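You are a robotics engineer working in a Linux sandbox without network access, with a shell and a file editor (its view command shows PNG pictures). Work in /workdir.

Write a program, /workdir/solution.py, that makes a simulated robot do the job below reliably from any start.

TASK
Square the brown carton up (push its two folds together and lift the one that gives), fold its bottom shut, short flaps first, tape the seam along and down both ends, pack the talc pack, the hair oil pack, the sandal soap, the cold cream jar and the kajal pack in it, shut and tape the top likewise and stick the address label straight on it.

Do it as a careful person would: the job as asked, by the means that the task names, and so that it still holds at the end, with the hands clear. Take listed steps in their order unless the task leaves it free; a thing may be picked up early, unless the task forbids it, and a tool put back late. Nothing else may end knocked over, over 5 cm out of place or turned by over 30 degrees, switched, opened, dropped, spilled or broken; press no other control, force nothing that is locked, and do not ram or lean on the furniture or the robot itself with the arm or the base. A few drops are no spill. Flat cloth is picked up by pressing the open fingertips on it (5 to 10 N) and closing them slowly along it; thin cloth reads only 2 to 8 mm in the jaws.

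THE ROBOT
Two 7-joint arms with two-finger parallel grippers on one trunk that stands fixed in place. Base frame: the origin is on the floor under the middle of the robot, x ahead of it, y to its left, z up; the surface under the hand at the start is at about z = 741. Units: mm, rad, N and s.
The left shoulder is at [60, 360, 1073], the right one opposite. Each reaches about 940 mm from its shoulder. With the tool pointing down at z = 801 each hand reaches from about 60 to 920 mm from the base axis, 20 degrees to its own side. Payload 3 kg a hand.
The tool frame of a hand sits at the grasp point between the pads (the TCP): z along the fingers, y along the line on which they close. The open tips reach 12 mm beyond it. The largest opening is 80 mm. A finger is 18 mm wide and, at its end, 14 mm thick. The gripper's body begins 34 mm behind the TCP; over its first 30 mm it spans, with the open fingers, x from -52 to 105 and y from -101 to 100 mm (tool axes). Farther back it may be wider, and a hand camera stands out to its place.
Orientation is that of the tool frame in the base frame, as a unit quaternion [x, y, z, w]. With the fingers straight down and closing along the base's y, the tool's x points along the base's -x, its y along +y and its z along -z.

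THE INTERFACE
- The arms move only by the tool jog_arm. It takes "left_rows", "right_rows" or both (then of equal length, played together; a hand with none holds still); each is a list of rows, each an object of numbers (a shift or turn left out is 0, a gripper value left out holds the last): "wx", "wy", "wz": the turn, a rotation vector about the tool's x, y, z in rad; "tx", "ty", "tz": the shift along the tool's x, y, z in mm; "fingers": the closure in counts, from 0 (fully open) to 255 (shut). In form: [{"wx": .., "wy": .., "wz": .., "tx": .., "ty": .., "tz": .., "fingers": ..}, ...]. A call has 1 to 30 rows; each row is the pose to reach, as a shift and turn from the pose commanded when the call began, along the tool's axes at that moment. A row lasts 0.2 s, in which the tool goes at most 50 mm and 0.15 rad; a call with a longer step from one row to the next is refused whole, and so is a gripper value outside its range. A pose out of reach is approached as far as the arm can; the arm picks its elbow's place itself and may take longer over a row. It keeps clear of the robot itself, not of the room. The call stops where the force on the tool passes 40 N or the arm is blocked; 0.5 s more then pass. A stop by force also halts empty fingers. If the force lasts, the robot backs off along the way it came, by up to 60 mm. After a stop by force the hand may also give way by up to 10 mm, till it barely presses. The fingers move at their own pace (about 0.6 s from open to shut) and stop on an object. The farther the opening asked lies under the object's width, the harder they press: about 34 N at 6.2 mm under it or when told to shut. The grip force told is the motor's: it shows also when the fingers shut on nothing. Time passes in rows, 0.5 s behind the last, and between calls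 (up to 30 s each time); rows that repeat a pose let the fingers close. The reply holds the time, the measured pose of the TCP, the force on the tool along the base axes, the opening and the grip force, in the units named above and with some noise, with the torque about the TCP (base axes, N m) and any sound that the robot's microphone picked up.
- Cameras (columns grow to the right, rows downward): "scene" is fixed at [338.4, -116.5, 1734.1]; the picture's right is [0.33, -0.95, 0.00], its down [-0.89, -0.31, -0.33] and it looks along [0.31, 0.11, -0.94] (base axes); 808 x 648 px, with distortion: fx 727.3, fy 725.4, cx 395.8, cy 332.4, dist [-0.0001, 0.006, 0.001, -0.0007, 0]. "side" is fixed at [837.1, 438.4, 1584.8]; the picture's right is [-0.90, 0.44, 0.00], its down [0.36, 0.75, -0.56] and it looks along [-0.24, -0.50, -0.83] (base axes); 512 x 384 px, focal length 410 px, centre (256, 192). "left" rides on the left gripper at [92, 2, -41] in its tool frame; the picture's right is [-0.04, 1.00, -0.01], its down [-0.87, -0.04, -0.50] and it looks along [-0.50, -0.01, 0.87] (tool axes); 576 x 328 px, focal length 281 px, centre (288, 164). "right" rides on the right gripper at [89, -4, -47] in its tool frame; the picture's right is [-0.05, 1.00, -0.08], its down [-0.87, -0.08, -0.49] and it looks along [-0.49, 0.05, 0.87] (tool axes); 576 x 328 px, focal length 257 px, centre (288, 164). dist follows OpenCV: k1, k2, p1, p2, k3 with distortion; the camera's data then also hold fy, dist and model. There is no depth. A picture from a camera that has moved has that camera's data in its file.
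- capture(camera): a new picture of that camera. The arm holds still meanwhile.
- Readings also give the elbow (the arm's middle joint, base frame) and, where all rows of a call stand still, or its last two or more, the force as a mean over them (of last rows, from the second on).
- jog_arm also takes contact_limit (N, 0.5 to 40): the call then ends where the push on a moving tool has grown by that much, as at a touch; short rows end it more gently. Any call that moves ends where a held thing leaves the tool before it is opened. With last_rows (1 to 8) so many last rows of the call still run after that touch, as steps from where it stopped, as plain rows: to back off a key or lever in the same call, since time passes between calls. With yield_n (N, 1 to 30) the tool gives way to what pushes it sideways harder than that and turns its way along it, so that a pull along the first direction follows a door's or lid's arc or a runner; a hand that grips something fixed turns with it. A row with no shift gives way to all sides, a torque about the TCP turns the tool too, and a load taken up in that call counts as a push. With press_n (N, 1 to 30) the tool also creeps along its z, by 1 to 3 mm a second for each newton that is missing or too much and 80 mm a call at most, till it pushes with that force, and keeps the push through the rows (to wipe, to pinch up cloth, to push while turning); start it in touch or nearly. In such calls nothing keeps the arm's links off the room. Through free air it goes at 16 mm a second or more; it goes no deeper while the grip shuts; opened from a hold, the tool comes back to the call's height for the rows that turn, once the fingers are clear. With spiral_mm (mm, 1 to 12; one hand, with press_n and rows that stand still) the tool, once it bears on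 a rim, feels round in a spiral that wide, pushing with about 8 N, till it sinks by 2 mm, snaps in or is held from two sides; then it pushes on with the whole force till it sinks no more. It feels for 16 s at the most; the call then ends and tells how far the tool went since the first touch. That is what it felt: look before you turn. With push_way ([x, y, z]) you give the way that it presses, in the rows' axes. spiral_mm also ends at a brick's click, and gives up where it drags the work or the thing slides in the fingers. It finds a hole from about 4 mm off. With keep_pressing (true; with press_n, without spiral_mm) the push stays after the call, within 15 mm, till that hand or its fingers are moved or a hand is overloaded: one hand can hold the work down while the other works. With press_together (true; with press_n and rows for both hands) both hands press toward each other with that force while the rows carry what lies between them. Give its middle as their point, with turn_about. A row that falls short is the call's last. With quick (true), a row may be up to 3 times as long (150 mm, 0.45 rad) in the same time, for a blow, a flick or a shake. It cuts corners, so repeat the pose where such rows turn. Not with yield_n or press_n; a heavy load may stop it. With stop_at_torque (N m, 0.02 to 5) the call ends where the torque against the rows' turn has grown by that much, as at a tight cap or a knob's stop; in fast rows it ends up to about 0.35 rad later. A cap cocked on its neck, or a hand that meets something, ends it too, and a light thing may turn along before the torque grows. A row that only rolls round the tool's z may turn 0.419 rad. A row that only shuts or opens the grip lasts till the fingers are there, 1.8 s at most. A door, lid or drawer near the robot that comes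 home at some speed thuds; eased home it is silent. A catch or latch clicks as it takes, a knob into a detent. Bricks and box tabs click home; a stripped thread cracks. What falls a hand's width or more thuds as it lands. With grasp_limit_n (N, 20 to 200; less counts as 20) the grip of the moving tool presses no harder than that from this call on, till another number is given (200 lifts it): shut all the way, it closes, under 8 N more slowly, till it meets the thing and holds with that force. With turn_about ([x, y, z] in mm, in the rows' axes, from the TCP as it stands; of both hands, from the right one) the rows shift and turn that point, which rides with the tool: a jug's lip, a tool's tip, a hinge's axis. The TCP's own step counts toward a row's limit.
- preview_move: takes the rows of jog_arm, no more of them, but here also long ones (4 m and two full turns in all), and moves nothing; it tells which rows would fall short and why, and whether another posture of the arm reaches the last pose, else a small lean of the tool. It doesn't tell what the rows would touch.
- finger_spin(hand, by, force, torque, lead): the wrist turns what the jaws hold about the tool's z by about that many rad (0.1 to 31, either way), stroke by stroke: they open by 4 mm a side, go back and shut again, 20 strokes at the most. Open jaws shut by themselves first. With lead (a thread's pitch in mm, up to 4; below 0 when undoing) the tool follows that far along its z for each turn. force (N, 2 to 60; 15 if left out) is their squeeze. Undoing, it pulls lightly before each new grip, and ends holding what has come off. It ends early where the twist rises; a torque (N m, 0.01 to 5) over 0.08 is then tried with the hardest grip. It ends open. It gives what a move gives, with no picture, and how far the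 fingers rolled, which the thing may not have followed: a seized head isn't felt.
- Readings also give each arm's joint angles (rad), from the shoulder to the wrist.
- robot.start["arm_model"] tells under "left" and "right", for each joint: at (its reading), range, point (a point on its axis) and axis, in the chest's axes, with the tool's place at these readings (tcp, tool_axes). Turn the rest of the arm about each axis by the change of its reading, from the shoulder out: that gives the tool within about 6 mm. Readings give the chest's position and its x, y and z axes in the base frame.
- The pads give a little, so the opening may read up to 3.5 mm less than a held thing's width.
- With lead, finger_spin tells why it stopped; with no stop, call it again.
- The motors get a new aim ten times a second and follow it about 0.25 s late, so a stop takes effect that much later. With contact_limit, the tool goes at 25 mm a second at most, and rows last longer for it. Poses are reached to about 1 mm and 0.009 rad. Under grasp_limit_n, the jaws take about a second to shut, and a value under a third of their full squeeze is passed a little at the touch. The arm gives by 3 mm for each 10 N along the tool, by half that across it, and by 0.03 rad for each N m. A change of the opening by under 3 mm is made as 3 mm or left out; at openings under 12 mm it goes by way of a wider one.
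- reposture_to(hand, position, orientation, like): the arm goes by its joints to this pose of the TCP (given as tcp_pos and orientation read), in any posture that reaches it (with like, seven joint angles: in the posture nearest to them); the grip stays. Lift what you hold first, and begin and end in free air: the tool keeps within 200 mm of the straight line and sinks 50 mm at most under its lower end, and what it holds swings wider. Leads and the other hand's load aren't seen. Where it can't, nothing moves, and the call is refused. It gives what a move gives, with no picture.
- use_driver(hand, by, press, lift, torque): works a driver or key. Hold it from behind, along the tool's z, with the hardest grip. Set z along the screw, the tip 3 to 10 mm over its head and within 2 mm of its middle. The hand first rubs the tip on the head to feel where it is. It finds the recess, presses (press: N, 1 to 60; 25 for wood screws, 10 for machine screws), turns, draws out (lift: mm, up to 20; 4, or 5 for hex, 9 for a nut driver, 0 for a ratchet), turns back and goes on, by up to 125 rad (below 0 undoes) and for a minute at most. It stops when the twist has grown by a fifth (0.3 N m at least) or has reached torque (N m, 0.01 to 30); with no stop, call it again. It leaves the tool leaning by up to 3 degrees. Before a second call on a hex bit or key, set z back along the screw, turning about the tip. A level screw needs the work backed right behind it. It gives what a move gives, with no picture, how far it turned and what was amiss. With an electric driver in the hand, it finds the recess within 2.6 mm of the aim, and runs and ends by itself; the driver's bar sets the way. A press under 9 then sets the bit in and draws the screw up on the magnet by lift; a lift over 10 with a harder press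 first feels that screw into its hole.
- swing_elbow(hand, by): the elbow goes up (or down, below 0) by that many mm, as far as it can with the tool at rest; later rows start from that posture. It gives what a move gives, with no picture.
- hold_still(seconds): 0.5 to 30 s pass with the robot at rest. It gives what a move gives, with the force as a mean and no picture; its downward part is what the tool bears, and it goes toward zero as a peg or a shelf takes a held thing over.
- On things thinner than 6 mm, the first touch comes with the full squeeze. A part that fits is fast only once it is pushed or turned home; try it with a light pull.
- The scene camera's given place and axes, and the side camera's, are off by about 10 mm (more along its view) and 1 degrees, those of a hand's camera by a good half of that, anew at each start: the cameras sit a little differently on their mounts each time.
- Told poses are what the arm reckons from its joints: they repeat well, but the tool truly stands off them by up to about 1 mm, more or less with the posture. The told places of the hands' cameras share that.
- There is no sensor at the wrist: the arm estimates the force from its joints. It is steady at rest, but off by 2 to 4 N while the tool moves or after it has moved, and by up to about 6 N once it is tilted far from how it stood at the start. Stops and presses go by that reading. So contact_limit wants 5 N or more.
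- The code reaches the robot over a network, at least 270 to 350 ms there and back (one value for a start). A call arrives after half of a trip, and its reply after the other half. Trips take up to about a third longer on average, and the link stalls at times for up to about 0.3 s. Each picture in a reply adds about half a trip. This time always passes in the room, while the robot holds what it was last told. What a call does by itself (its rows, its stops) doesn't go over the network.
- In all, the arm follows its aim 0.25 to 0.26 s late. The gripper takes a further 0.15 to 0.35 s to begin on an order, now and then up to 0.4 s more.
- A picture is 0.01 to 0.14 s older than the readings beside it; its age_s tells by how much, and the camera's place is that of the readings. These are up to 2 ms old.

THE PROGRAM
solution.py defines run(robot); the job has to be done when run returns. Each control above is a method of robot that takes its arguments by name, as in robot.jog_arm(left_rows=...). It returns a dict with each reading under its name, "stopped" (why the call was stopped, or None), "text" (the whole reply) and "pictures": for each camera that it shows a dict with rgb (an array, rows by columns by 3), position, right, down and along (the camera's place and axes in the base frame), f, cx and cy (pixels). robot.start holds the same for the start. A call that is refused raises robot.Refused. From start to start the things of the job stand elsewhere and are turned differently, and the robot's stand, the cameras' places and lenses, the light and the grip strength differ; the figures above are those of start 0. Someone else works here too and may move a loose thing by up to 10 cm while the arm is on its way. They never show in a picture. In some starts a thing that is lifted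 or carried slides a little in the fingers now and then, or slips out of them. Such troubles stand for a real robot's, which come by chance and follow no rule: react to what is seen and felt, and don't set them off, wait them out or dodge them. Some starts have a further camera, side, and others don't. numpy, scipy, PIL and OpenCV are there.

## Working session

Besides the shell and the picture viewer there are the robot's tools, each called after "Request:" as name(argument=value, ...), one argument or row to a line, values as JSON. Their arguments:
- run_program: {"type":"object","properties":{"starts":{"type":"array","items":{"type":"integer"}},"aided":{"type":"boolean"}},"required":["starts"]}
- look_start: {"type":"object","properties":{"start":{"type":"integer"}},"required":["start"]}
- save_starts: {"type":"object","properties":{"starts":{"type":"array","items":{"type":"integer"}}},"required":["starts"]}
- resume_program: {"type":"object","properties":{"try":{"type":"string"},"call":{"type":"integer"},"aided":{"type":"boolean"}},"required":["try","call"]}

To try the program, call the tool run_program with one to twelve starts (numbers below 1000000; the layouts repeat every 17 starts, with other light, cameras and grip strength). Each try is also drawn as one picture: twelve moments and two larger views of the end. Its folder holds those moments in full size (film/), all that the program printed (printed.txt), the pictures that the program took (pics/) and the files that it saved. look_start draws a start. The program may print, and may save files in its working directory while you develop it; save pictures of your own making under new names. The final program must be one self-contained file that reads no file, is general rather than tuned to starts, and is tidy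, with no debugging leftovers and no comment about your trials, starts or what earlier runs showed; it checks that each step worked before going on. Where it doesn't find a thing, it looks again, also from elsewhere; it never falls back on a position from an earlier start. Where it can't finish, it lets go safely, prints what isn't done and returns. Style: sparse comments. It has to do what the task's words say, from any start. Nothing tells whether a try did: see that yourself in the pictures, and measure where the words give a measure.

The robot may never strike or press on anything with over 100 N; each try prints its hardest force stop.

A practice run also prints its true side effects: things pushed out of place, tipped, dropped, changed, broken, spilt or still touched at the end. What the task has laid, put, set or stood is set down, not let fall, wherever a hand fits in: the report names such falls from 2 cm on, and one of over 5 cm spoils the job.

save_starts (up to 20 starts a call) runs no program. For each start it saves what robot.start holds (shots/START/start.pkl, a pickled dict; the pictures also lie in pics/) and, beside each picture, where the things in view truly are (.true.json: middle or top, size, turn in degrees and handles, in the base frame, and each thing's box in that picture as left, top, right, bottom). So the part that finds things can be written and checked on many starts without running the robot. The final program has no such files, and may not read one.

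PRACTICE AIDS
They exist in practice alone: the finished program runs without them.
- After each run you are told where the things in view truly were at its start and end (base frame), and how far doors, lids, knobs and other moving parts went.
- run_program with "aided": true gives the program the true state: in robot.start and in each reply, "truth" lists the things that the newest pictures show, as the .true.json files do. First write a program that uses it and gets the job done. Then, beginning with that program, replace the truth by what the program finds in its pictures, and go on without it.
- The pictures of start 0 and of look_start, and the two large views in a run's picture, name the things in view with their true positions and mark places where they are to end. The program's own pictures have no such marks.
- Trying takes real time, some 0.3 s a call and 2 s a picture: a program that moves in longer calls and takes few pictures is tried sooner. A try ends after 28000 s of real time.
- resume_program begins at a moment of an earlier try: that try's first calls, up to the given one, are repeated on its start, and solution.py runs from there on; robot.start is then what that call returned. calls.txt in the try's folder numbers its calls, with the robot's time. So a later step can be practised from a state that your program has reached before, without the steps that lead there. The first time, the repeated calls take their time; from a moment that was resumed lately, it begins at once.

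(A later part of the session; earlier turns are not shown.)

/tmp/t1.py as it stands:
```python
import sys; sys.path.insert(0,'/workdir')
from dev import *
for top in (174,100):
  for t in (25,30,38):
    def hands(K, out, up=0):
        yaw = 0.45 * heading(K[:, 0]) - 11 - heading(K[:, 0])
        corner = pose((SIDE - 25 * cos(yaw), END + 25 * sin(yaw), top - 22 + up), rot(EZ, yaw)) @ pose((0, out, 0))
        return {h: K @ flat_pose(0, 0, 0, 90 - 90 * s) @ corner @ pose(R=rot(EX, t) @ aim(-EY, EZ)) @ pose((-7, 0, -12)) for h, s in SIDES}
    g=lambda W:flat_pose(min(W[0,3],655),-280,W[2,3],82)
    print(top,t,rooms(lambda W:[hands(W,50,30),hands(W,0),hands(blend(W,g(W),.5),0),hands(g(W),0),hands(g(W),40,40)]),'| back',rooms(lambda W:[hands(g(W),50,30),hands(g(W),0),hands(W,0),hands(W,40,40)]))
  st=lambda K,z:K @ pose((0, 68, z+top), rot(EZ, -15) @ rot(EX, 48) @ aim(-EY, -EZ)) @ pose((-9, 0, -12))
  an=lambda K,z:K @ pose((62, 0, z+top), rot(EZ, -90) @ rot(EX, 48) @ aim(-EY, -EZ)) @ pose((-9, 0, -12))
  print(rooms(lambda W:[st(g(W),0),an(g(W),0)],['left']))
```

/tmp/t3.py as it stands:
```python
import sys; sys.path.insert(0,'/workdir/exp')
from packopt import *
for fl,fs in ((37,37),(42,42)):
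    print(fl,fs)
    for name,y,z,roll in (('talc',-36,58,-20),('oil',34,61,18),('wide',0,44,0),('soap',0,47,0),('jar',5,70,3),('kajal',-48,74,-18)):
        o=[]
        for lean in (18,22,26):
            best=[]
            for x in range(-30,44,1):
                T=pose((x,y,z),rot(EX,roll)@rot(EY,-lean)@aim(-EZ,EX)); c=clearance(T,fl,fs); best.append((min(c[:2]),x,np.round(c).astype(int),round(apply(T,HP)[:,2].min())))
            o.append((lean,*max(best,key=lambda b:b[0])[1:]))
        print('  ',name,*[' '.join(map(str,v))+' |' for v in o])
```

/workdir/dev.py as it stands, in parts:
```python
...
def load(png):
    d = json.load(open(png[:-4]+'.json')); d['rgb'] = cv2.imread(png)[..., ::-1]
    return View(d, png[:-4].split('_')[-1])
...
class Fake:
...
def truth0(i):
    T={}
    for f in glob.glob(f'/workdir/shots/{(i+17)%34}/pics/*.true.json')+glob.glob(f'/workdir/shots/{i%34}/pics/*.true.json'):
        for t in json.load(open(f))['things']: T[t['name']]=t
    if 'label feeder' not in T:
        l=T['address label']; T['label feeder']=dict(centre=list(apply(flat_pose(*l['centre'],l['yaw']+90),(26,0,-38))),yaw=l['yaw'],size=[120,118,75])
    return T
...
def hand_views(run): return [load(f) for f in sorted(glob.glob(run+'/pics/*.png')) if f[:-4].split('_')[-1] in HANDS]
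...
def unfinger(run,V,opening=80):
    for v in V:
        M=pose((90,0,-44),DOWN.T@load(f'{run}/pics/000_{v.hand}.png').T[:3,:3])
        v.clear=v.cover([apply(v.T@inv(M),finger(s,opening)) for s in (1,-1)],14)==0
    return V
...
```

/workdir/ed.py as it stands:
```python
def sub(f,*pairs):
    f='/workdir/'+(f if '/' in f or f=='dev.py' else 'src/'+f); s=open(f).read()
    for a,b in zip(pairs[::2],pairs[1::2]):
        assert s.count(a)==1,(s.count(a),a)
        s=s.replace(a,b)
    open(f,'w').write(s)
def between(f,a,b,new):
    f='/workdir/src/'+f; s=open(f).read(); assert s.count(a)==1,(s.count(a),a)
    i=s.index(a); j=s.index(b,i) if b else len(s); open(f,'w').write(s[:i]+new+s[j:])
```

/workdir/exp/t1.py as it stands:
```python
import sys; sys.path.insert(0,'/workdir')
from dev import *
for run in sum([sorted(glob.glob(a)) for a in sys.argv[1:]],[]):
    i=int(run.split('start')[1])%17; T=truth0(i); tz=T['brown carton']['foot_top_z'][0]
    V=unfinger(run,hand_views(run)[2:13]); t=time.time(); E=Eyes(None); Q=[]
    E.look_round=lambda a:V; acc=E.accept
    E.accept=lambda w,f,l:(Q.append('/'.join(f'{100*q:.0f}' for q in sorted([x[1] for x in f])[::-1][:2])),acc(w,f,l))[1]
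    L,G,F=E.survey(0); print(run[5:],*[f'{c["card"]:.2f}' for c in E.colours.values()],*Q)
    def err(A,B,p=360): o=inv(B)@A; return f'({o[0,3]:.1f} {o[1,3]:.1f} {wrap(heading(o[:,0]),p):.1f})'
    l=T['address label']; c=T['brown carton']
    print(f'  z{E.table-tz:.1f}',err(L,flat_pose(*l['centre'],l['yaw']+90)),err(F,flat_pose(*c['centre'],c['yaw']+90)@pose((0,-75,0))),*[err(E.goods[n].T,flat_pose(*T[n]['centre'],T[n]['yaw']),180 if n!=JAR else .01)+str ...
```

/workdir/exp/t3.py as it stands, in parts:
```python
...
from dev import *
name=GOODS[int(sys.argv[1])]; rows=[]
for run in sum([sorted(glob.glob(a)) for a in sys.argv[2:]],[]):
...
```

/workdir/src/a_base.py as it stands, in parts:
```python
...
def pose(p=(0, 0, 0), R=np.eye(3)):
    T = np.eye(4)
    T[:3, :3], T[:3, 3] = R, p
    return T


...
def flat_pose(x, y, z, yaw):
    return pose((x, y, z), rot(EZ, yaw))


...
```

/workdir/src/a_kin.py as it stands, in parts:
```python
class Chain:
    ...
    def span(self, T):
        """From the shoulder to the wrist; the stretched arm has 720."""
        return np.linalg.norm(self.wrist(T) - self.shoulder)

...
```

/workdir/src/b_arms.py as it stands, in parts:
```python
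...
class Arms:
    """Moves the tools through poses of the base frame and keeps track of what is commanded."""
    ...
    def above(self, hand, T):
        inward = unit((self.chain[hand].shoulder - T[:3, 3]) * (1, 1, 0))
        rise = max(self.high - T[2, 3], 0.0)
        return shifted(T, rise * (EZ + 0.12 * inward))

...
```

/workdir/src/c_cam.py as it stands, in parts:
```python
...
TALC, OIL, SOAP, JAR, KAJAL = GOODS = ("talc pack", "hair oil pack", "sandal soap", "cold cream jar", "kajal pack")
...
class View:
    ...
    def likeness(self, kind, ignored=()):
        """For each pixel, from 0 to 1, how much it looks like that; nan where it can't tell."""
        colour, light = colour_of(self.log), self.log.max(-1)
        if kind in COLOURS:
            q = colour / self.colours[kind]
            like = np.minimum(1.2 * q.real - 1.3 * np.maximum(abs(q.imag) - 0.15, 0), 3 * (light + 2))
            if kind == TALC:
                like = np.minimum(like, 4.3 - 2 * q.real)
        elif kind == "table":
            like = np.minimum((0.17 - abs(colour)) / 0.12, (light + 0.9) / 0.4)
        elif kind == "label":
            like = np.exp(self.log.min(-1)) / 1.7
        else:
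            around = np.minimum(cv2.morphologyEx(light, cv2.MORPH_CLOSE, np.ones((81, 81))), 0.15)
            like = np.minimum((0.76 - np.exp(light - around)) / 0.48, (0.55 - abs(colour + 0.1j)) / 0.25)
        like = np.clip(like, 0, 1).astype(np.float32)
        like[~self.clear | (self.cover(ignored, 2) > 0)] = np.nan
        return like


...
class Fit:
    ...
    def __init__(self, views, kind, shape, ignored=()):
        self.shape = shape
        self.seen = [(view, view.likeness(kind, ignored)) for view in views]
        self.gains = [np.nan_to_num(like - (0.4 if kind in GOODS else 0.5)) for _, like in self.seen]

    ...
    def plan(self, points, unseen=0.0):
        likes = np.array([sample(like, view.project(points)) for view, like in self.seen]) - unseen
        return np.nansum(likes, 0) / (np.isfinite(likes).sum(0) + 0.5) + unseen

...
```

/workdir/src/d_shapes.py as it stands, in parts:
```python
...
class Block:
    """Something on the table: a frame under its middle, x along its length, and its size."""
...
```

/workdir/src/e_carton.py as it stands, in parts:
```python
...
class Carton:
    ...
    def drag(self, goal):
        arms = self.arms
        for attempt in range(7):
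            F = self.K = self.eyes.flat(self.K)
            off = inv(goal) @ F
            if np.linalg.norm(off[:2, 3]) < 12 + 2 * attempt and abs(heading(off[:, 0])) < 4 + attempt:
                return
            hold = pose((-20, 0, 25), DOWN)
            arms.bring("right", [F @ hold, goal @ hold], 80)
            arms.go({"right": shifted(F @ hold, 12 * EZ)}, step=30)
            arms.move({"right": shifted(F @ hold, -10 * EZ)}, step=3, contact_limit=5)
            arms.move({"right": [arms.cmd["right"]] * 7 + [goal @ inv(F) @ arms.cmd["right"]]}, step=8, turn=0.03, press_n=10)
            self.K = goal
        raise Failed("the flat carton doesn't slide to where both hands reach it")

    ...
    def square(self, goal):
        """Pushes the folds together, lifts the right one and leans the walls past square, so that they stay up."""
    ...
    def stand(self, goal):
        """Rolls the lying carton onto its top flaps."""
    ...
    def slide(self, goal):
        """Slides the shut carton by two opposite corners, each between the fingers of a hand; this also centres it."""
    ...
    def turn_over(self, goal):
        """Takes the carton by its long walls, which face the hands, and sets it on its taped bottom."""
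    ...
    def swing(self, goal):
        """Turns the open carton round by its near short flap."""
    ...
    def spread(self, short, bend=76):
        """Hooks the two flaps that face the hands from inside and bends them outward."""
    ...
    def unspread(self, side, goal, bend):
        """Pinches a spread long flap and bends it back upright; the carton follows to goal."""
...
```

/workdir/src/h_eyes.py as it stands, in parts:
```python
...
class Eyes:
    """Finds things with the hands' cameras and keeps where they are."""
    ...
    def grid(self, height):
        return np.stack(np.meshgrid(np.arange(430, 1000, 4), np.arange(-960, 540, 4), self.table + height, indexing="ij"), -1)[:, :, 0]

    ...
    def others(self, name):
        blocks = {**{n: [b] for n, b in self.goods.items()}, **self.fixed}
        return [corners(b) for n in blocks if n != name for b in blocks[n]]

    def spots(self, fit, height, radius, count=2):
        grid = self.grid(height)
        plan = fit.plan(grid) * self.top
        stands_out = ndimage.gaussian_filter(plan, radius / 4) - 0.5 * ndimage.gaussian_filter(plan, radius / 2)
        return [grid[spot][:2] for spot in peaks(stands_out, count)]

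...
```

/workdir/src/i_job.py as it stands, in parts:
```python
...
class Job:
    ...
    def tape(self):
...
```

```bash
cd /workdir; python - <<'E'
from ed import *
sub('c_cam.py','''            like = np.minimum((0.76 - np.exp(light - around)) / 0.48, (0.55 - abs(colour + 0.1j)) / 0.25)
        like = np.clip(like, 0, 1).astype(np.float32)
''','''            like = np.minimum((around - self.log[..., 0] - P[0]) / P[1], (P[2] - abs(colour)) / 0.15)
            like = cv2.morphologyEx(like, cv2.MORPH_CLOSE, cv2.getStructuringElement(cv2.MORPH_ELLIPSE, (P[3], P[3])))
        like = np.clip(like, 0, 1 + (kind == KAJAL)).astype(np.float32)
''','np.nan_to_num(like - (0.4','np.nan_to_num(np.minimum(like, 1) - (0.4')
sub('exp/t3.py','name=GOODS','import dev; dev.P=eval(os.environ.get("P","0"))\nname=GOODS')
E
for p in "0.15,0.8,0.7,9" "0.1,0.7,0.7,5"; do P=$p python exp/t3.py 4 'runs/080_*' 'runs/073_start10[03]' | cut -c5-; echo; done
```

```text
start104 673,253:97 673,253:97 | -0.7 -0.6 0.3 [-2.  -0.5 -0.3] single: q100(-1,-1,0) q96(-1,-0,0) q100(-2,-1,0) q90(-1,0,0) q88(0,-2,1)
start113 827,3:99 827,3:99 | -0.7 0.5 0.1 [-2.7 -1.8 -1.4] single: q100(-2,-0,0) q98(-0,0,0) q100(-1,0,1) q100(-1,-0,0) q85(1,1,-0) q100(0,1,0) q98(-1,0,-0) q86(-4,1,-1)
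start13 747,-17:97 747,-17:97 | 0.6 0.9 -0.2 [-1.9 -1.8 -0.2] single: q98(0,1,0) q100(1,1,0) q78(1,3,-2) q100(0,0,1) q94(0,2,-0) q100(0,1,-0) q98(1,1,-0)
start34 626,121:66 683,410:61 | 0.3 -1.1 0.1 [-1.4  1.6  0.4] single: q55(0,-4,-6) q87(1,-1,0) q100(-0,0,-0) q80(-0,-0,-1) q100(-1,-0,-0)
start37 683,422:56 659,420:54 | -463.9 33.2 -73.4 [2.2 2.3 1.6] single: q94(-1,-1,-2) q92(0,2,0) q51(-0,4,8) q74(1,3,6) q90(0,0,-0)
start39 612,246:64 613,246:64 | -0.4 -4.5 1.1 [-2.3  3.   0.6] single: q65(-1,-3,0) q54(-1,-6,5) q80(2,-6,1) q89(-1,-1,0) q100(2,-0,1)
start100 819,362:42 819,362:43 | 534.0 -59.5 -83.1 [4.6 1.  1. ] single: q68(-2,-2,-1) q72(0,-2,-1) q92(-1,-1,1) q82(-1,-2,-1) q80(0,0,0) q70(-1,-1,-0) q96(0,-1,-0) q90(-1,0,-1) q77(-1,-1,-1) q94(-1,-1,-1)
start103 582,22:96 582,22:96 | 0.1 -0.9 0.4 [-1.7 -1.5 -1. ] single: q89(1,-1,1) q89(2,-1,1) q100(-0,-1,0) q97(0,-0,0) q87(1,-2,1) q86(1,-1,-1) q100(-0,-1,0)

start104 673,253:97 673,253:98 | -0.7 -0.7 0.3 [-2.  -0.3 -0.3] single: q100(-1,-1,0) q98(-1,-1,0) q100(-2,-1,0) q90(-1,0,0) q94(0,-2,2)
start113 827,3:99 827,3:99 | -0.7 0.4 0.1 [-2.5 -1.6 -1.4] single: q100(-2,-0,0) q98(-0,0,0) q100(-2,0,1) q100(-1,-0,-0) q90(1,0,-0) q100(0,1,-0) q100(-1,0,-0) q90(-3,1,-0)
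start13 747,-18:96 747,-17:96 | 0.6 0.9 -0.2 [-1.7 -1.6 -0.2] single: q96(-0,1,0) q100(1,1,0) q81(0,3,-2) q100(0,0,1) q96(1,1,-0) q100(0,1,-0) q98(1,1,-0)
start34 626,121:66 682,410:59 | 0.3 -1.0 0.3 [-1.2  1.7  0.4] single: q58(0,-4,-6) q85(1,-1,0) q100(-0,0,-0) q83(-0,-0,-1) q100(-1,-0,-0)
start37 554,-25:85 692,423:53 | -0.1 0.2 -0.2 [-1.2 -0.5  0.7] single: q94(-1,-1,-2) q92(0,2,0) q51(-0,4,8) q64(1,3,-6) q96(0,0,-0)
start39 612,246:63 612,246:63 | -0.4 -4.4 0.8 [-2.1  3.1  0.7] single: q69(-1,-3,-0) q56(-1,-7,5) q78(1,-6,1) q93(-1,-1,0) q100(2,-0,1)
start100 821,361:50 660,-152:83 | -0.6 -1.0 -0.5 [-2.   0.4 -0. ] single: q75(-1,-2,-1) q72(0,-1,-1) q89(-0,-2,0) q85(-1,-2,-1) q86(-0,-0,0) q70(-1,-1,-0) q94(0,-1,-1) q92(-1,-0,-0) q77(-1,-1,-1) q94(-1,-1,-1)
start103 582,22:98 582,22:98 | 0.1 -0.8 0.5 [-1.4 -1.4 -0.9] single: q93(1,-1,1) q92(1,-1,1) q100(-0,-1,0) q96(0,-0,1) q90(0,-2,1) q94(1,-0,0) q100(-0,-1,0)
```

```bash
cd /workdir; cat > exp/t4.py <<'E'
import sys; sys.path.insert(0,'/workdir')
from dev import *
import dev; dev.P=(0.1,0.7,0.7,5)
rows=[]
for run in sum([sorted(glob.glob(a)) for a in sys.argv[1:]],[]):
    i=int(run.split('start')[1]); T=truth0(i%17); cache=f'v/cache{i}.pkl'
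    E=Eyes(None); E.offset,E.tone,E.rim,E.top,E.table,fd=pickle.load(open(cache,'rb')); E.fixed['feeder']=[Block(*b) for b in fd]
    V=unfinger(run,hand_views(run)[2:13])
    for v in V: v.T=v.T@E.offset[v.hand]; v.log=v.log-E.tone[v.hand]
    E.goods={n:Block(flat_pose(*T[n]['centre'][:2],E.table,T[n]['yaw']),T[n]['size']) for n in GOODS[:4]}
    fit=Fit(V,KAJAL,None,E.others(KAJAL)); a=fit.plan(E.grid(18))
    def gold(v):
        y=np.exp(v.log[...,0])-np.exp(v.log[...,2])
        return np.clip(cv2.morphologyEx(y,cv2.MORPH_TOPHAT,np.ones((13,13)))/0.12-0.3,0,1).astype(np.float32)
    fit.seen=[(v,gold(v)+0*l) for v,l in fit.seen]; b=fit.plan(E.grid(20))
    rows.append(np.hstack([(i*(.4+.6*E.top))[::-1,::-1][:,:210] for i in (a/1.3,b)]))
M=np.hstack([np.vstack(rows[:4]),np.vstack(rows[4:])])
cv2.imwrite('v/a.png',cv2.resize((M*255).clip(0,255).astype(np.uint8),None,fx=1.8,fy=1.8))
E
python exp/t4.py 'runs/080_*' 'runs/073_start10[03]'
```

```text
(no output)
```

View /workdir/v/a.png

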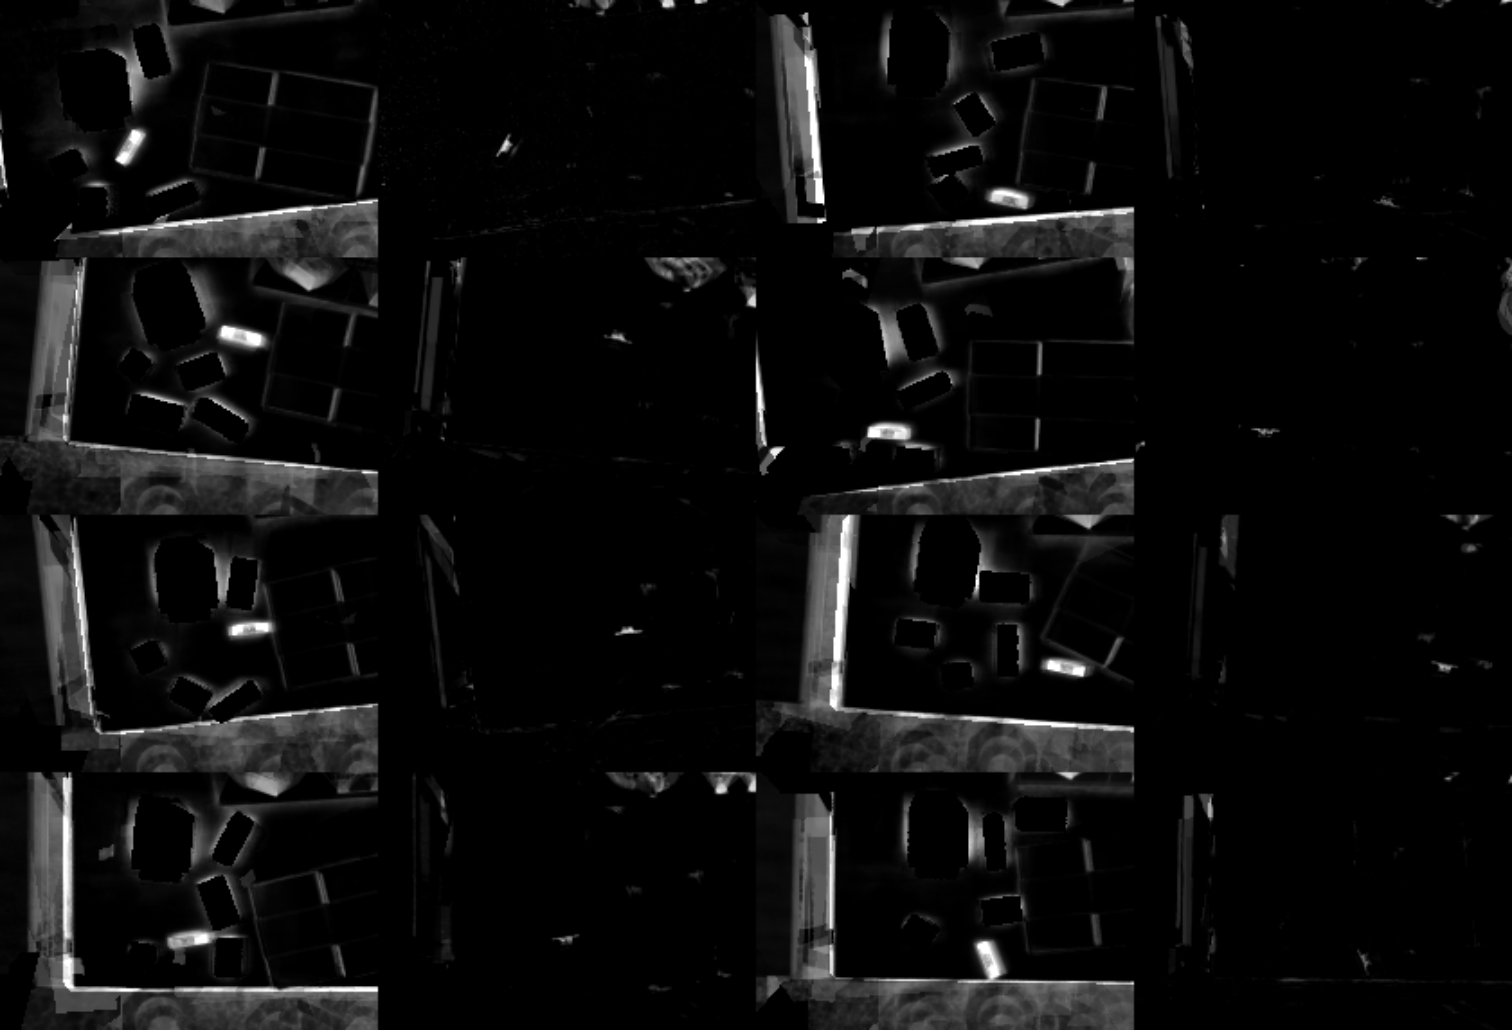

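```bash
cd /workdir; python - <<'E'
from ed import *
sub('c_cam.py','''(around - self.log[..., 0] - P[0]) / P[1], (P[2] - abs(colour)) / 0.15)
            like = cv2.morphologyEx(like, cv2.MORPH_CLOSE, cv2.getStructuringElement(cv2.MORPH_ELLIPSE, (P[3], P[3])))''','''(around - self.log[..., 0] - 0.1) / 0.7, (0.7 - abs(colour)) / 0.15)
            like = cv2.morphologyEx(like, cv2.MORPH_CLOSE, np.ones((5, 5)))''')
sub('h_eyes.py','radius, count=2):','radius, count=3):','plan = fit.plan(grid) * self.top','plan = fit.plan(grid) * ndimage.binary_erosion(self.top, iterations=5)')
E
python exp/t1.py 'runs/080_*' 'runs/073_start10[03]' | cut -c1-200
```

```text
080_start104 0.18-0.08j 0.19-0.13j 99/30 85/12 98/63 89/0 88/72 99/2 97/97 85
  z0.3 (0.1 0.2 -0.0) (0.5 0.6 -0.0) (0.8 0.2 -0.0)[0 0 2] (-0.7 1.8 -0.0)[0 1 1] (-0.1 0.7 -0.8)[-1 -2  2] (1.7 -0.4 -0.0)[-1 -1 -1] (-0.7 -0.6 0.3)[-2  0  0]
080_start113 0.13-0.19j 0.14-0.21j 96/2 91/7 96/46 97/97 100/50 100/2 99/99 93
  z-0.2 (0.8 -0.4 -0.0) (0.6 -0.0 0.1) (-0.6 0.7 -0.3)[0 0 0] (-0.5 -0.3 -0.2)[-1 -2  0] (-0.0 1.1 -0.0)[-1 -1  0] (0.2 -0.5 0.0)[ 0  0 -1] (-0.7 0.5 0.1)[-2 -2 -1]
080_start13 0.20-0.14j 0.22-0.22j 98/4 92/15 99/44 80/0 86/47 99/0 97/97 95
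  z1.3 (0.5 -0.5 0.3) (0.1 -0.7 -0.2) (0.1 -0.3 0.4)[0 1 1] (-0.2 0.1 0.3)[-2  0  1] (-0.3 -1.3 0.0)[-1 -2  1] (0.9 0.1 -0.0)[-2 -2 -1] (0.6 0.8 -0.2)[-2 -2  0]
080_start34 0.18-0.19j 0.21-0.24j 94/11 93/17 100/42 94/94 98/34 92/0 71/40 93
  z0.3 (0.7 -0.1 -0.1) (0.4 0.0 0.2) (-0.8 -0.2 -0.3)[ 1 -1  0] (-0.8 -0.7 0.4)[ 0 -1  0] (0.0 0.1 -0.3)[-2 -1  0] (-0.1 -0.4 -0.0)[-1 -1  0] (0.3 -0.9 0.1)[-1  1  0]
080_start37 0.17-0.22j 0.17-0.19j 96/40 83/9 100/63 90/0 100/46 100/2 85/85 94
  z0.6 (-0.4 -0.3 0.2) (-0.3 -0.7 -0.0) (0.3 0.3 -0.5)[0 0 0] (0.1 -0.7 0.7)[-2 -1  1] (-0.2 0.5 -0.1)[-1 -1  0] (0.5 -0.1 -0.0)[-1 -1  1] (-0.1 0.2 -0.3)[-1 -1  1]
080_start39 0.16-0.18j 0.20-0.20j 90/21 77/9 100/44 93/93 82/56 99/3 64/63 87
  z-2.1 (1.7 -0.6 0.3) (1.4 -1.4 0.3) (1.0 -1.5 -0.5)[-1 -1  1] (1.3 1.6 0.4)[-1 -1  0] (0.1 0.3 -0.4)[-1  0  1] (0.5 -1.3 0.0)[-2 -2  1] (-0.4 -4.3 0.8)[-2  3  1]
073_start100 0.20-0.32j 0.18-0.26j 93/4 94/26 100/73 97/97 100/36 95/6 83/83 93
  z1.5 (-0.1 -0.5 -0.4) (1.1 -0.0 -0.0) (-0.4 0.1 -0.4)[1 0 1] (0.2 -0.5 0.5)[0 0 0] (0.2 -0.4 0.5)[0 0 0] (-0.5 -0.5 -0.0)[-2 -2 -2] (-0.6 -1.0 -0.5)[-2  0  0]
073_start103 0.16-0.19j 0.12-0.19j 84/7 90/13 100/74 98/98 98/50 99/8 97/97 93
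  z0.9 (-1.1 0.5 -0.0) (0.1 1.4 0.3) (-1.5 -1.3 0.0)[-1  0 -1] (-0.4 1.7 -0.0)[-2 -1  0] (-1.0 0.0 -0.1)[-2 -1  0] (0.7 0.9 0.0)[-2 -2 -1] (0.1 -0.9 0.5)[-1 -1 -1]
```

Request:
run_program(
  starts=[13,113,39],
  aided=true,
)

```text
start 13: the program ran to its end; ended at 238 s after 101 calls; force stops 0; side effects: none; picture: runs/081_start13/film.png
truly, at the start (base frame, mm): brown carton middle [754.0, -189.0, 735.0], turned -78.0 degrees; talc pack middle [846.0, -1.0, 747.0], turned -8.0 degrees; brown carton inside top [713.0, -198.0, 811.0], turned -78.0 degrees; hair oil pack middle [584.0, 14.0, 750.0], turned 125.0 degrees; sandal soap middle [597.0, 115.0, 746.0], turned 62.0 degrees; cold cream jar middle [683.0, 210.0, 751.0], turned -65.0 degrees; kajal pack middle [746.0, -17.0, 742.0], turned -84.0 degrees; address label middle [827.0, 122.0, 808.0], turned -84.0 degrees; brown carton front bottom flap middle [670.0, -207.0, 735.0], turned to 0.0 degrees (shut 90.0, open 0.0); brown carton left bottom flap middle [666.0, -172.0, 741.0], turned to 0.0 degrees (shut 90.0, open 0.0); brown carton back bottom flap middle [701.0, -353.0, 744.0], turned to 0.0 degrees (shut 90.0, open 0.0); brown carton right bottom flap middle [712.0, -387.0, 737.0], turned to -0.0 degrees (shut 90.0, open 0.0); label feeder middle [853.0, 125.0, 770.0], turned -84.0 degrees; brown carton left wall middle [747.0, -155.0, 741.0], turned to 2.0 degrees (shut 90.0, open 0.0); brown carton back wall middle [785.0, -336.0, 744.0], turned to 178.0 degrees (shut 90.0, open 0.0); brown carton left top flap middle [828.0, -138.0, 741.0], turned to 0.0 degrees (shut 90.0, open 0.0)
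truly, at the end (base frame, mm): brown carton middle [604.0, -290.0, 857.0], turned -82.0 degrees; talc pack middle [846.0, -1.0, 747.0], turned -8.0 degrees; brown carton inside top [680.0, -280.0, 899.0], turned -82.0 degrees; hair oil pack middle [584.0, 14.0, 750.0], turned 125.0 degrees; sandal soap middle [597.0, 115.0, 746.0], turned 62.0 degrees; cold cream jar middle [683.0, 210.0, 751.0], turned -65.0 degrees; kajal pack middle [721.0, 19.0, 742.0], turned -155.0 degrees; address label middle [827.0, 122.0, 808.0], turned -84.0 degrees; brown carton right wall middle [695.0, -391.0, 857.0], turned to 90.0 degrees (shut 90.0, open 0.0); brown carton left wall middle [666.0, -169.0, 857.0], turned to 90.0 degrees (shut 90.0, open 0.0); brown carton right bottom flap middle [695.0, -391.0, 939.0], turned to -0.0 degrees (shut 90.0, open 0.0); brown carton left bottom flap middle [666.0, -169.0, 939.0], turned to 0.0 degrees (shut 90.0, open 0.0); brown carton right top flap middle [695.0, -391.0, 774.0], turned to -0.0 degrees (shut 90.0, open 0.0); brown carton left top flap middle [666.0, -169.0, 774.0], turned to 0.0 degrees (shut 90.0, open 0.0); brown carton back wall middle [757.0, -270.0, 857.0], turned to 90.0 degrees (shut 90.0, open 0.0); brown carton back bottom flap middle [757.0, -270.0, 943.0], turned to 0.0 degrees (shut 90.0, open 0.0)
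truly, parts that move: brown carton front bottom flap turns from 90 (shut) to 0 (open) degrees: 0 at the start, 0 to 0.1 on the way, 0.1 at the end; brown carton left bottom flap turns from 90 (shut) to 0 (open) degrees: 0 at the start, 0 to 0 on the way, 0 at the end; brown carton back bottom flap turns from 90 (shut) to 0 (open) degrees: 0 at the start, 0 to 0 on the way, 0 at the end; brown carton right bottom flap turns from 90 (shut) to 0 (open) degrees: -0 at the start, -0 to -0 on the way, -0 at the end; brown carton left wall turns from 90 (shut) to 0 (open) degrees: 2 at the start, 2 to 132.1 on the way, 90 at the end; brown carton back wall turns from 90 (shut) to 0 (open) degrees: 178 at the start, 47.9 to 178 on the way, 90 at the end; brown carton left top flap turns from 90 (shut) to 0 (open) degrees: 0 at the start, 0 to 0 on the way, 0 at the end; brown carton front top flap turns from 90 (shut) to 0 (open) degrees: 0 at the start, 0 to 0 on the way, 0 at the end
['== 3 stand it bottom up [91] 206s real 145']
ERR Failed('a move was stopped: out of reach')

start 113: the program ran to its end; ended at 141 s after 67 calls; force stops 1, the hardest at 40 N; side effects: parcel right is still touched; parcel back is still touched; parcel left is still touched; picture: runs/081_start113/film.png
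truly, at the start (base frame, mm): brown carton middle [766.0, -186.0, 735.0], turned -102.0 degrees; talc pack middle [652.0, 193.0, 749.0], turned -105.0 degrees; brown carton inside top [724.0, -178.0, 812.0], turned -102.0 degrees; hair oil pack middle [638.0, 47.0, 752.0], turned -121.0 degrees; sandal soap middle [746.0, 90.0, 748.0], turned -70.0 degrees; cold cream jar middle [760.0, 238.0, 751.0], turned 52.0 degrees; kajal pack middle [826.0, 2.0, 744.0], turned -104.0 degrees; address label middle [865.0, 155.0, 809.0], turned -71.0 degrees; brown carton back bottom flap middle [650.0, -315.0, 745.0], turned to 0.0 degrees (shut 90.0, open 0.0); brown carton right bottom flap middle [647.0, -351.0, 738.0], turned to -0.0 degrees (shut 90.0, open 0.0); brown carton front bottom flap middle [681.0, -169.0, 735.0], turned to 0.0 degrees (shut 90.0, open 0.0); brown carton left bottom flap middle [692.0, -135.0, 742.0], turned to 0.0 degrees (shut 90.0, open 0.0); brown carton back wall middle [735.0, -333.0, 745.0], turned to 178.0 degrees (shut 90.0, open 0.0); brown carton left wall middle [773.0, -152.0, 742.0], turned to 2.0 degrees (shut 90.0, open 0.0); brown carton back top flap middle [819.0, -351.0, 745.0], turned to 0.0 degrees (shut 90.0, open 0.0)
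truly, at the end (base frame, mm): brown carton middle [662.0, -255.0, 736.0], turned -83.0 degrees; talc pack middle [652.0, 193.0, 749.0], turned -105.0 degrees; brown carton inside top [620.0, -260.0, 813.0], turned -83.0 degrees; hair oil pack middle [638.0, 47.0, 752.0], turned -121.0 degrees; sandal soap middle [746.0, 90.0, 748.0], turned -70.0 degrees; cold cream jar middle [760.0, 238.0, 751.0], turned 52.0 degrees; kajal pack middle [826.0, 2.0, 744.0], turned -104.0 degrees; address label middle [865.0, 155.0, 809.0], turned -71.0 degrees; brown carton right wall middle [683.0, -422.0, 785.0], turned to 39.7 degrees (shut 90.0, open 0.0); brown carton left wall middle [655.0, -202.0, 788.0], turned to 39.7 degrees (shut 90.0, open 0.0); brown carton back wall middle [676.0, -369.0, 836.0], turned to 140.3 degrees (shut 90.0, open 0.0); brown carton right bottom flap middle [601.0, -432.0, 785.0], turned to -0.0 degrees (shut 90.0, open 0.0); brown carton left top flap middle [737.0, -191.0, 788.0], turned to 0.0 degrees (shut 90.0, open 0.0); brown carton left bottom flap middle [573.0, -212.0, 788.0], turned to 0.0 degrees (shut 90.0, open 0.0); brown carton back top flap middle [762.0, -358.0, 837.0], turned to 0.0 degrees (shut 90.0, open 0.0); brown carton back bottom flap middle [590.0, -380.0, 836.0], turned to 0.0 degrees (shut 90.0, open 0.0)
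truly, parts that move: brown carton back bottom flap turns from 90 (shut) to 0 (open) degrees: 0 at the start, 0 to 0 on the way, 0 at the end; brown carton right bottom flap turns from 90 (shut) to 0 (open) degrees: -0 at the start, -0 to -0 on the way, -0 at the end; brown carton front bottom flap turns from 90 (shut) to 0 (open) degrees: 0 at the start, 0 to 0.1 on the way, 0.1 at the end; brown carton left bottom flap turns from 90 (shut) to 0 (open) degrees: 0 at the start, 0 to 0 on the way, 0 at the end; brown carton back wall turns from 90 (shut) to 0 (open) degrees: 178 at the start, 140.3 to 178 on the way, 140.3 at the end; brown carton left wall turns from 90 (shut) to 0 (open) degrees: 2 at the start, 2 to 39.7 on the way, 39.7 at the end; brown carton back top flap turns from 90 (shut) to 0 (open) degrees: 0 at the start, 0 to 0 on the way, 0 at the end; brown carton left top flap turns from 90 (shut) to 0 (open) degrees: 0 at the start, 0 to 0 on the way, 0 at the end
['== 2 square the carton up [43] 88s real 58']
ERR Failed('a move was stopped: stopped in row 4 (left hand): the force on the tool passed its limit at 40 N (the readings are from after the stop); the commanded pose is now the measured one')

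start 39: the program ran to its end; ended at 498 s after 223 calls; force stops 1, the hardest at 54 N; side effects: none; picture: runs/081_start39/film.png
truly, at the start (base frame, mm): brown carton middle [691.0, -49.0, 737.0], turned -92.0 degrees; talc pack middle [832.0, 181.0, 750.0], turned 18.0 degrees; brown carton inside top [649.0, -48.0, 814.0], turned -92.0 degrees; hair oil pack middle [704.0, 165.0, 753.0], turned -66.0 degrees; sandal soap middle [546.0, 186.0, 749.0], turned -97.0 degrees; cold cream jar middle [554.0, 363.0, 751.0], turned -12.0 degrees; kajal pack middle [608.0, 247.0, 745.0], turned 86.0 degrees; address label middle [777.0, 316.0, 810.0], turned -80.0 degrees; brown carton back bottom flap middle [601.0, -196.0, 746.0], turned to 0.0 degrees (shut 90.0, open 0.0); brown carton front bottom flap middle [605.0, -47.0, 737.0], turned to 0.0 degrees (shut 90.0, open 0.0); brown carton left bottom flap middle [610.0, -12.0, 743.0], turned to 0.0 degrees (shut 90.0, open 0.0); brown carton back wall middle [687.0, -199.0, 746.0], turned to 178.0 degrees (shut 90.0, open 0.0); brown carton left wall middle [692.0, -14.0, 743.0], turned to 2.0 degrees (shut 90.0, open 0.0); label feeder middle [803.0, 320.0, 773.0], turned -80.0 degrees; brown carton back top flap middle [773.0, -202.0, 746.0], turned to 0.0 degrees (shut 90.0, open 0.0); brown carton left top flap middle [775.0, -16.0, 743.0], turned to 0.0 degrees (shut 90.0, open 0.0)
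truly, at the end (base frame, mm): brown carton middle [624.0, -286.0, 859.0], turned -51.0 degrees; talc pack middle [832.0, 181.0, 750.0], turned 18.0 degrees; brown carton inside top [684.0, -237.0, 901.0], turned -51.0 degrees; hair oil pack middle [704.0, 165.0, 753.0], turned -66.0 degrees; sandal soap middle [546.0, 186.0, 749.0], turned -97.0 degrees; cold cream jar middle [554.0, 363.0, 751.0], turned -12.0 degrees; kajal pack middle [608.0, 247.0, 745.0], turned 86.0 degrees; address label middle [777.0, 316.0, 810.0], turned -80.0 degrees; red tape gun middle [720.0, -652.0, 764.0], turned 5.0 degrees; brown carton left bottom flap middle [638.0, -180.0, 905.0], turned to 87.2 degrees (shut 90.0, open 0.0); brown carton front bottom flap middle [648.0, -267.0, 931.0], turned to 51.6 degrees (shut 90.0, open 0.0); brown carton back bottom flap middle [721.0, -208.0, 931.0], turned to 51.2 degrees (shut 90.0, open 0.0); brown carton left wall middle [614.0, -151.0, 859.0], turned to 89.8 degrees (shut 90.0, open 0.0); brown carton right bottom flap middle [731.0, -295.0, 905.0], turned to 87.2 degrees (shut 90.0, open 0.0); brown carton back wall middle [744.0, -189.0, 859.0], turned to 90.2 degrees (shut 90.0, open 0.0); brown carton right wall middle [755.0, -324.0, 859.0], turned to 89.8 degrees (shut 90.0, open 0.0)
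truly, parts that move: brown carton back bottom flap turns from 90 (shut) to 0 (open) degrees: 0 at the start, 0 to 90.3 on the way, 51.2 at the end; brown carton front bottom flap turns from 90 (shut) to 0 (open) degrees: 0 at the start, 0 to 90 on the way, 51.6 at the end; brown carton left bottom flap turns from 90 (shut) to 0 (open) degrees: 0 at the start, 0 to 104.3 on the way, 87.2 at the end; brown carton back wall turns from 90 (shut) to 0 (open) degrees: 178 at the start, 48.4 to 178 on the way, 90.2 at the end; brown carton left wall turns from 90 (shut) to 0 (open) degrees: 2 at the start, 2 to 131.6 on the way, 89.8 at the end; brown carton back top flap turns from 90 (shut) to 0 (open) degrees: 0 at the start, 0 to 0.8 on the way, 0.8 at the end; brown carton left top flap turns from 90 (shut) to 0 (open) degrees: 0 at the start, 0 to 0 on the way, 0 at the end; brown carton front top flap turns from 90 (shut) to 0 (open) degrees: 0 at the start, -1.3 to 0.3 on the way, -1.2 at the end
['== 5 tape the bottom [133] 331s real 249']
ERR Failed('a move was stopped: stopped in row 13 (right hand): the force on the tool passed its limit at 54 N (the readings are from after the stop); the commanded pose is now the measured one')
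```

```bash
cd /workdir; cat > lg.sh <<'E'
#!/bin/bash
# lg.sh run from-step [lines]
sed -n "/== $2 /,\$p" runs/$1/log.txt | grep -v "^    [a-z~^ ]\|^Trace\|^dev\.\|^ERR" | sed 's/STOP stopped in row/row/; s/the force on the tool passed its limit at//; s/(the readings are from.*//; s/  File ".workdir.src./ /; s/  */ /g' | cut -c1-${W:-210} | tail -n ${3:-40}
E
chmod +x lg.sh; ./lg.sh 081_start13 2 9; ./lg.sh 081_start113 2 7; ./lg.sh 081_start39 2 40
```

```text
 [74] 158.0 jog_arm L [ 662.6 -109.2 747.4] F[ 0.7 0.4 -0.6] w48.0 row 13 (left hand): touch
 [76] 162.8 jog_arm R [ 719.4 -482.6 756.1] F[ 0.3 -2.7 3. ] w60.0 row 14 (right hand): touch
 squeeze 3.0 14.898838042508608 13.950790827896578
 [91] see carton 694 -351 8 [73] q97 e(-0.3 -1.1 -0.1) a74 
== 3 stand it bottom up [91] 206s real 145
 [101] 237.7 jog_arm L [ 685.1 -116.4 878.2] F[-2.5 0.6 3.4] w64.0 R [ 727.2 -433.5 875.7] F[ 0.8 -2.7 4.6] w64.2 right hand out of reach, approached as far as the arm can: row 8 (row 8: the arm is stretched; s
 i_job.py", line 48, in stand
 e_carton.py", line 131, in stand
 b_arms.py", line 87, in go
 [61] 125.0 jog_arm L [ 647.9 -106.9 747.4] F[ 0. 0.5 -0.1] w48.1 row 13 (left hand): touch
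 [63] 128.6 jog_arm R [ 686.5 -483.9 756. ] F[-1.2 -0.2 1.7] w59.9 row 9 (right hand): touch
 squeeze 3.0 16.155888643043603 15.879672456027066
 [67] 140.7 jog_arm L [ 650.7 -133.4 747.6] F[-1.7 2.9 0.8] w47.8 R [ 686. -452.1 852.5] F[-0.8 -3.7 0.9] w60.5 row 4 (left hand): 40 N 
 i_job.py", line 43, in square
 e_carton.py", line 113, in square
 b_arms.py", line 87, in go
== 2 square the carton up [44] 93s real 60
 [47] see flat carton 689 -124 -2 [1] q89 e(0.9 -0.4 0.0) dz-1.9
 [50] 106.2 jog_arm R [ 670.2 -124.7 759.7] F[ 1.2 -0.4 -0.4] w79.9 row 5 (right hand): touch
 [54] see flat carton 670 -277 9 [1] q87 e(-0.9 0.4 -0.5) dz-1.9
 [57] 123.5 jog_arm R [ 648.7 -282.1 759.5] F[-0.6 -1.1 -1. ] w79.9 row 4 (right hand): touch
 [61] see flat carton 667 -291 8 [1] q91 e(-1.0 0.8 -0.5) dz-1.9
 [63] see flat carton 667 -291 8 [1] q92 e(-1.1 1.2 -0.5) dz-1.9
 [69] 146.4 jog_arm L [635.9 -86.6 748.2] F[0.8 2.1 0.4] w47.9 row 10 (left hand): touch
 [71] 149.7 jog_arm R [ 689.5 -462.2 757.1] F[-0.1 -0.8 -0.2] w60.1 row 7 (right hand): touch
 squeeze 3.0 15.919089213700731 15.533978107910801
 [86] see carton 670 -325 9 [74] q87 e(0.9 -0.6 -0.2) a73 
== 3 stand it bottom up [86] 192s real 136
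 [103] see carton 659 -256 7 [174 0 0 0 0 0] q84 e(0.5 -1.3 -0.9) a90 
== 4 fold the bottom shut [103] 234s real 175
 [133] see carton 657 -256 7 [174 0 46 87 45 88] q94 e(0.3 -0.5 -0.3) a89 bb46 fb47 lb87 rb87
== 5 tape the bottom [133] 331s real 249
 [147] see carton 642 -255 82 [174 -1 44 82 46 82] q87 e(-0.1 -0.1 -0.1) a89 bb46 fb46 lb87 rb87
 [149] see tape gun 652 -666 5 [0] q96 e(0.9 0.6 0.4)
 hold 16.0 [-1.5 -1.8 21.1]
 [158] 387.3 jog_arm R [ 682.7 -656.3 871.9] F[ 0.5 -1.6 -0.7] w0.0 row 5 (right hand): the held thing left the tool; the commanded pose is now the measured one
 -44:13.0:0 -28:13.0:0 -9:13.0:0 -105:8.6:0 -86:8.6:0 -67:8.6:0 -48:8.6:0 hold 6.7 [-3.2 2.5 12.1]
 -29:8.6:0 -10:8.6:0 10:8.6:0 29:8.6:0 48:8.6:0 67:8.6:0 86:8.6:0 105:8.6:0 -9:13.0:0 -27:13.0:0 -43:13.0:0 cut 34 cut 39 cut 44 cut 49 cut 54 cut 59 [223] 497.7 jog_arm R [ 692.3 -660.4 794.6] F[ 0. -0.6 2. ] 
 f_tape.py", line 107, in tape
 f_tape.py", line 32, in lay
 b_arms.py", line 87, in go
```

```bash
cd /workdir; grep "out of reach" runs/081_start13/log.txt | head -1 | cut -c120-600; python - <<'E'
from dev import *
A=Arms(Fake(0))
class DryArms(Arms):
    def move(s,ways,opening=None,**k):
        if isinstance(ways,list): ways={h:[w[h] for w in ways] for h in ways[0]}
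        for h,w in ways.items():
            for T in ([w] if isinstance(w,np.ndarray) else w):
                import traceback; ln=[f for f in traceback.extract_stack() if 'b_arms' not in f.filename and 'src' in f.filename][0].lineno
                s.spans.append((round(s.chain[h].span(T)),h[0],ln)); s.cmd[h]=T
        return 'touch' if 'contact_limit' in k and k.get('step')==1 else None
    def bring(s,hand,way,*a,**k): s.move({hand:s.above(hand,s.cmd[hand])}); s.move({hand:s.above(hand,way[0])})
    def force(s,h): return np.array([0,15. if h=='left' else -15,0])
    def width(s,h): return 22
import io,contextlib
class E:
    fixed={}
    def gun(s,G): return G
for W in ((685,-280,730),(660,-280,730),(685,-200,730)):
    A=DryArms(Fake(0)); A.high=W[2]+315; C=Carton(A,None); B=flat_pose(*W,8); t=lambda yaw:flat_pose(W[0]-15,*W[1:],yaw); C.K=B@pose((0,-40,0)); G=Gun(A,E()); G.G=flat_pose(650,W[1]-410,W[2]+29,5); o=[]
    for n,f in (('square',lambda:C.square(B@pose((0,-120,0)))),('stand',lambda:C.stand(B)),('shut',C.shut),('slide',lambda:C.slide(t(82))),('tape',lambda:G.tape(C.K@pose((0,0,174)))),('over',lambda:C.turn_over(t(92))),('long',lambda:C.spread(False)),('swing',lambda:C.swing(B)),('short',lambda:C.spread(True)),('un',lambda:(C.unspread(1,B,47),C.unspread(-1,B,42))),('shut',C.shut),('slide',lambda:C.slide(t(82))),('tape',lambda:G.tape(C.K@pose((0,0,100))))):
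        A.spans=[]
        with contextlib.redirect_stdout(io.StringIO()): f()
        o.append(n+' '+' '.join('{1}{0}@{2}'.format(*max(s for s in A.spans if s[1]==h)) for h in 'lr' if any(s[1]==h for s in A.spans)))
    print(W,*o,sep=' | ')
E
```

```text
2  right hand out of reach, approached as far as the arm can: row 8 (row 8: the arm is stretched; short by 6.0 mm and 0.0 rad)
(685, -280, 730) | square l705@113 r609@100 | stand l661@127 r727@131 | shut l654@162 r693@158 | slide l689@187 r718@188 | tape l693@96 r720@84 | over l691@203 r654@203 | long l700@241 r592@240 | swing r554@222 | short l697@240 r579@242 | un r666@259 | shut l680@158 r680@162 | slide l701@187 r718@188 | tape l700@96 r711@84
(660, -280, 730) | square l687@113 r585@100 | stand l643@127 r704@131 | shut l634@162 r671@158 | slide l668@187 r694@188 | tape l673@96 r696@84 | over l671@203 r654@203 | long l681@241 r570@240 | swing r529@222 | short l678@240 r555@242 | un r641@259 | shut l661@158 r657@162 | slide l680@187 r694@188 | tape l681@96 r688@84
(685, -200, 730) | square l659@113 r593@100 | stand l617@130 r698@131 | shut l613@162 r663@158 | slide l655@187 r703@188 | tape l649@105 r704@84 | over l650@205 r625@203 | long l653@240 r560@240 | swing r555@222 | short l650@240 r572@240 | un r680@259 | shut l636@158 r657@165 | slide l667@187 r703@188 | tape l656@96 r697@89
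```

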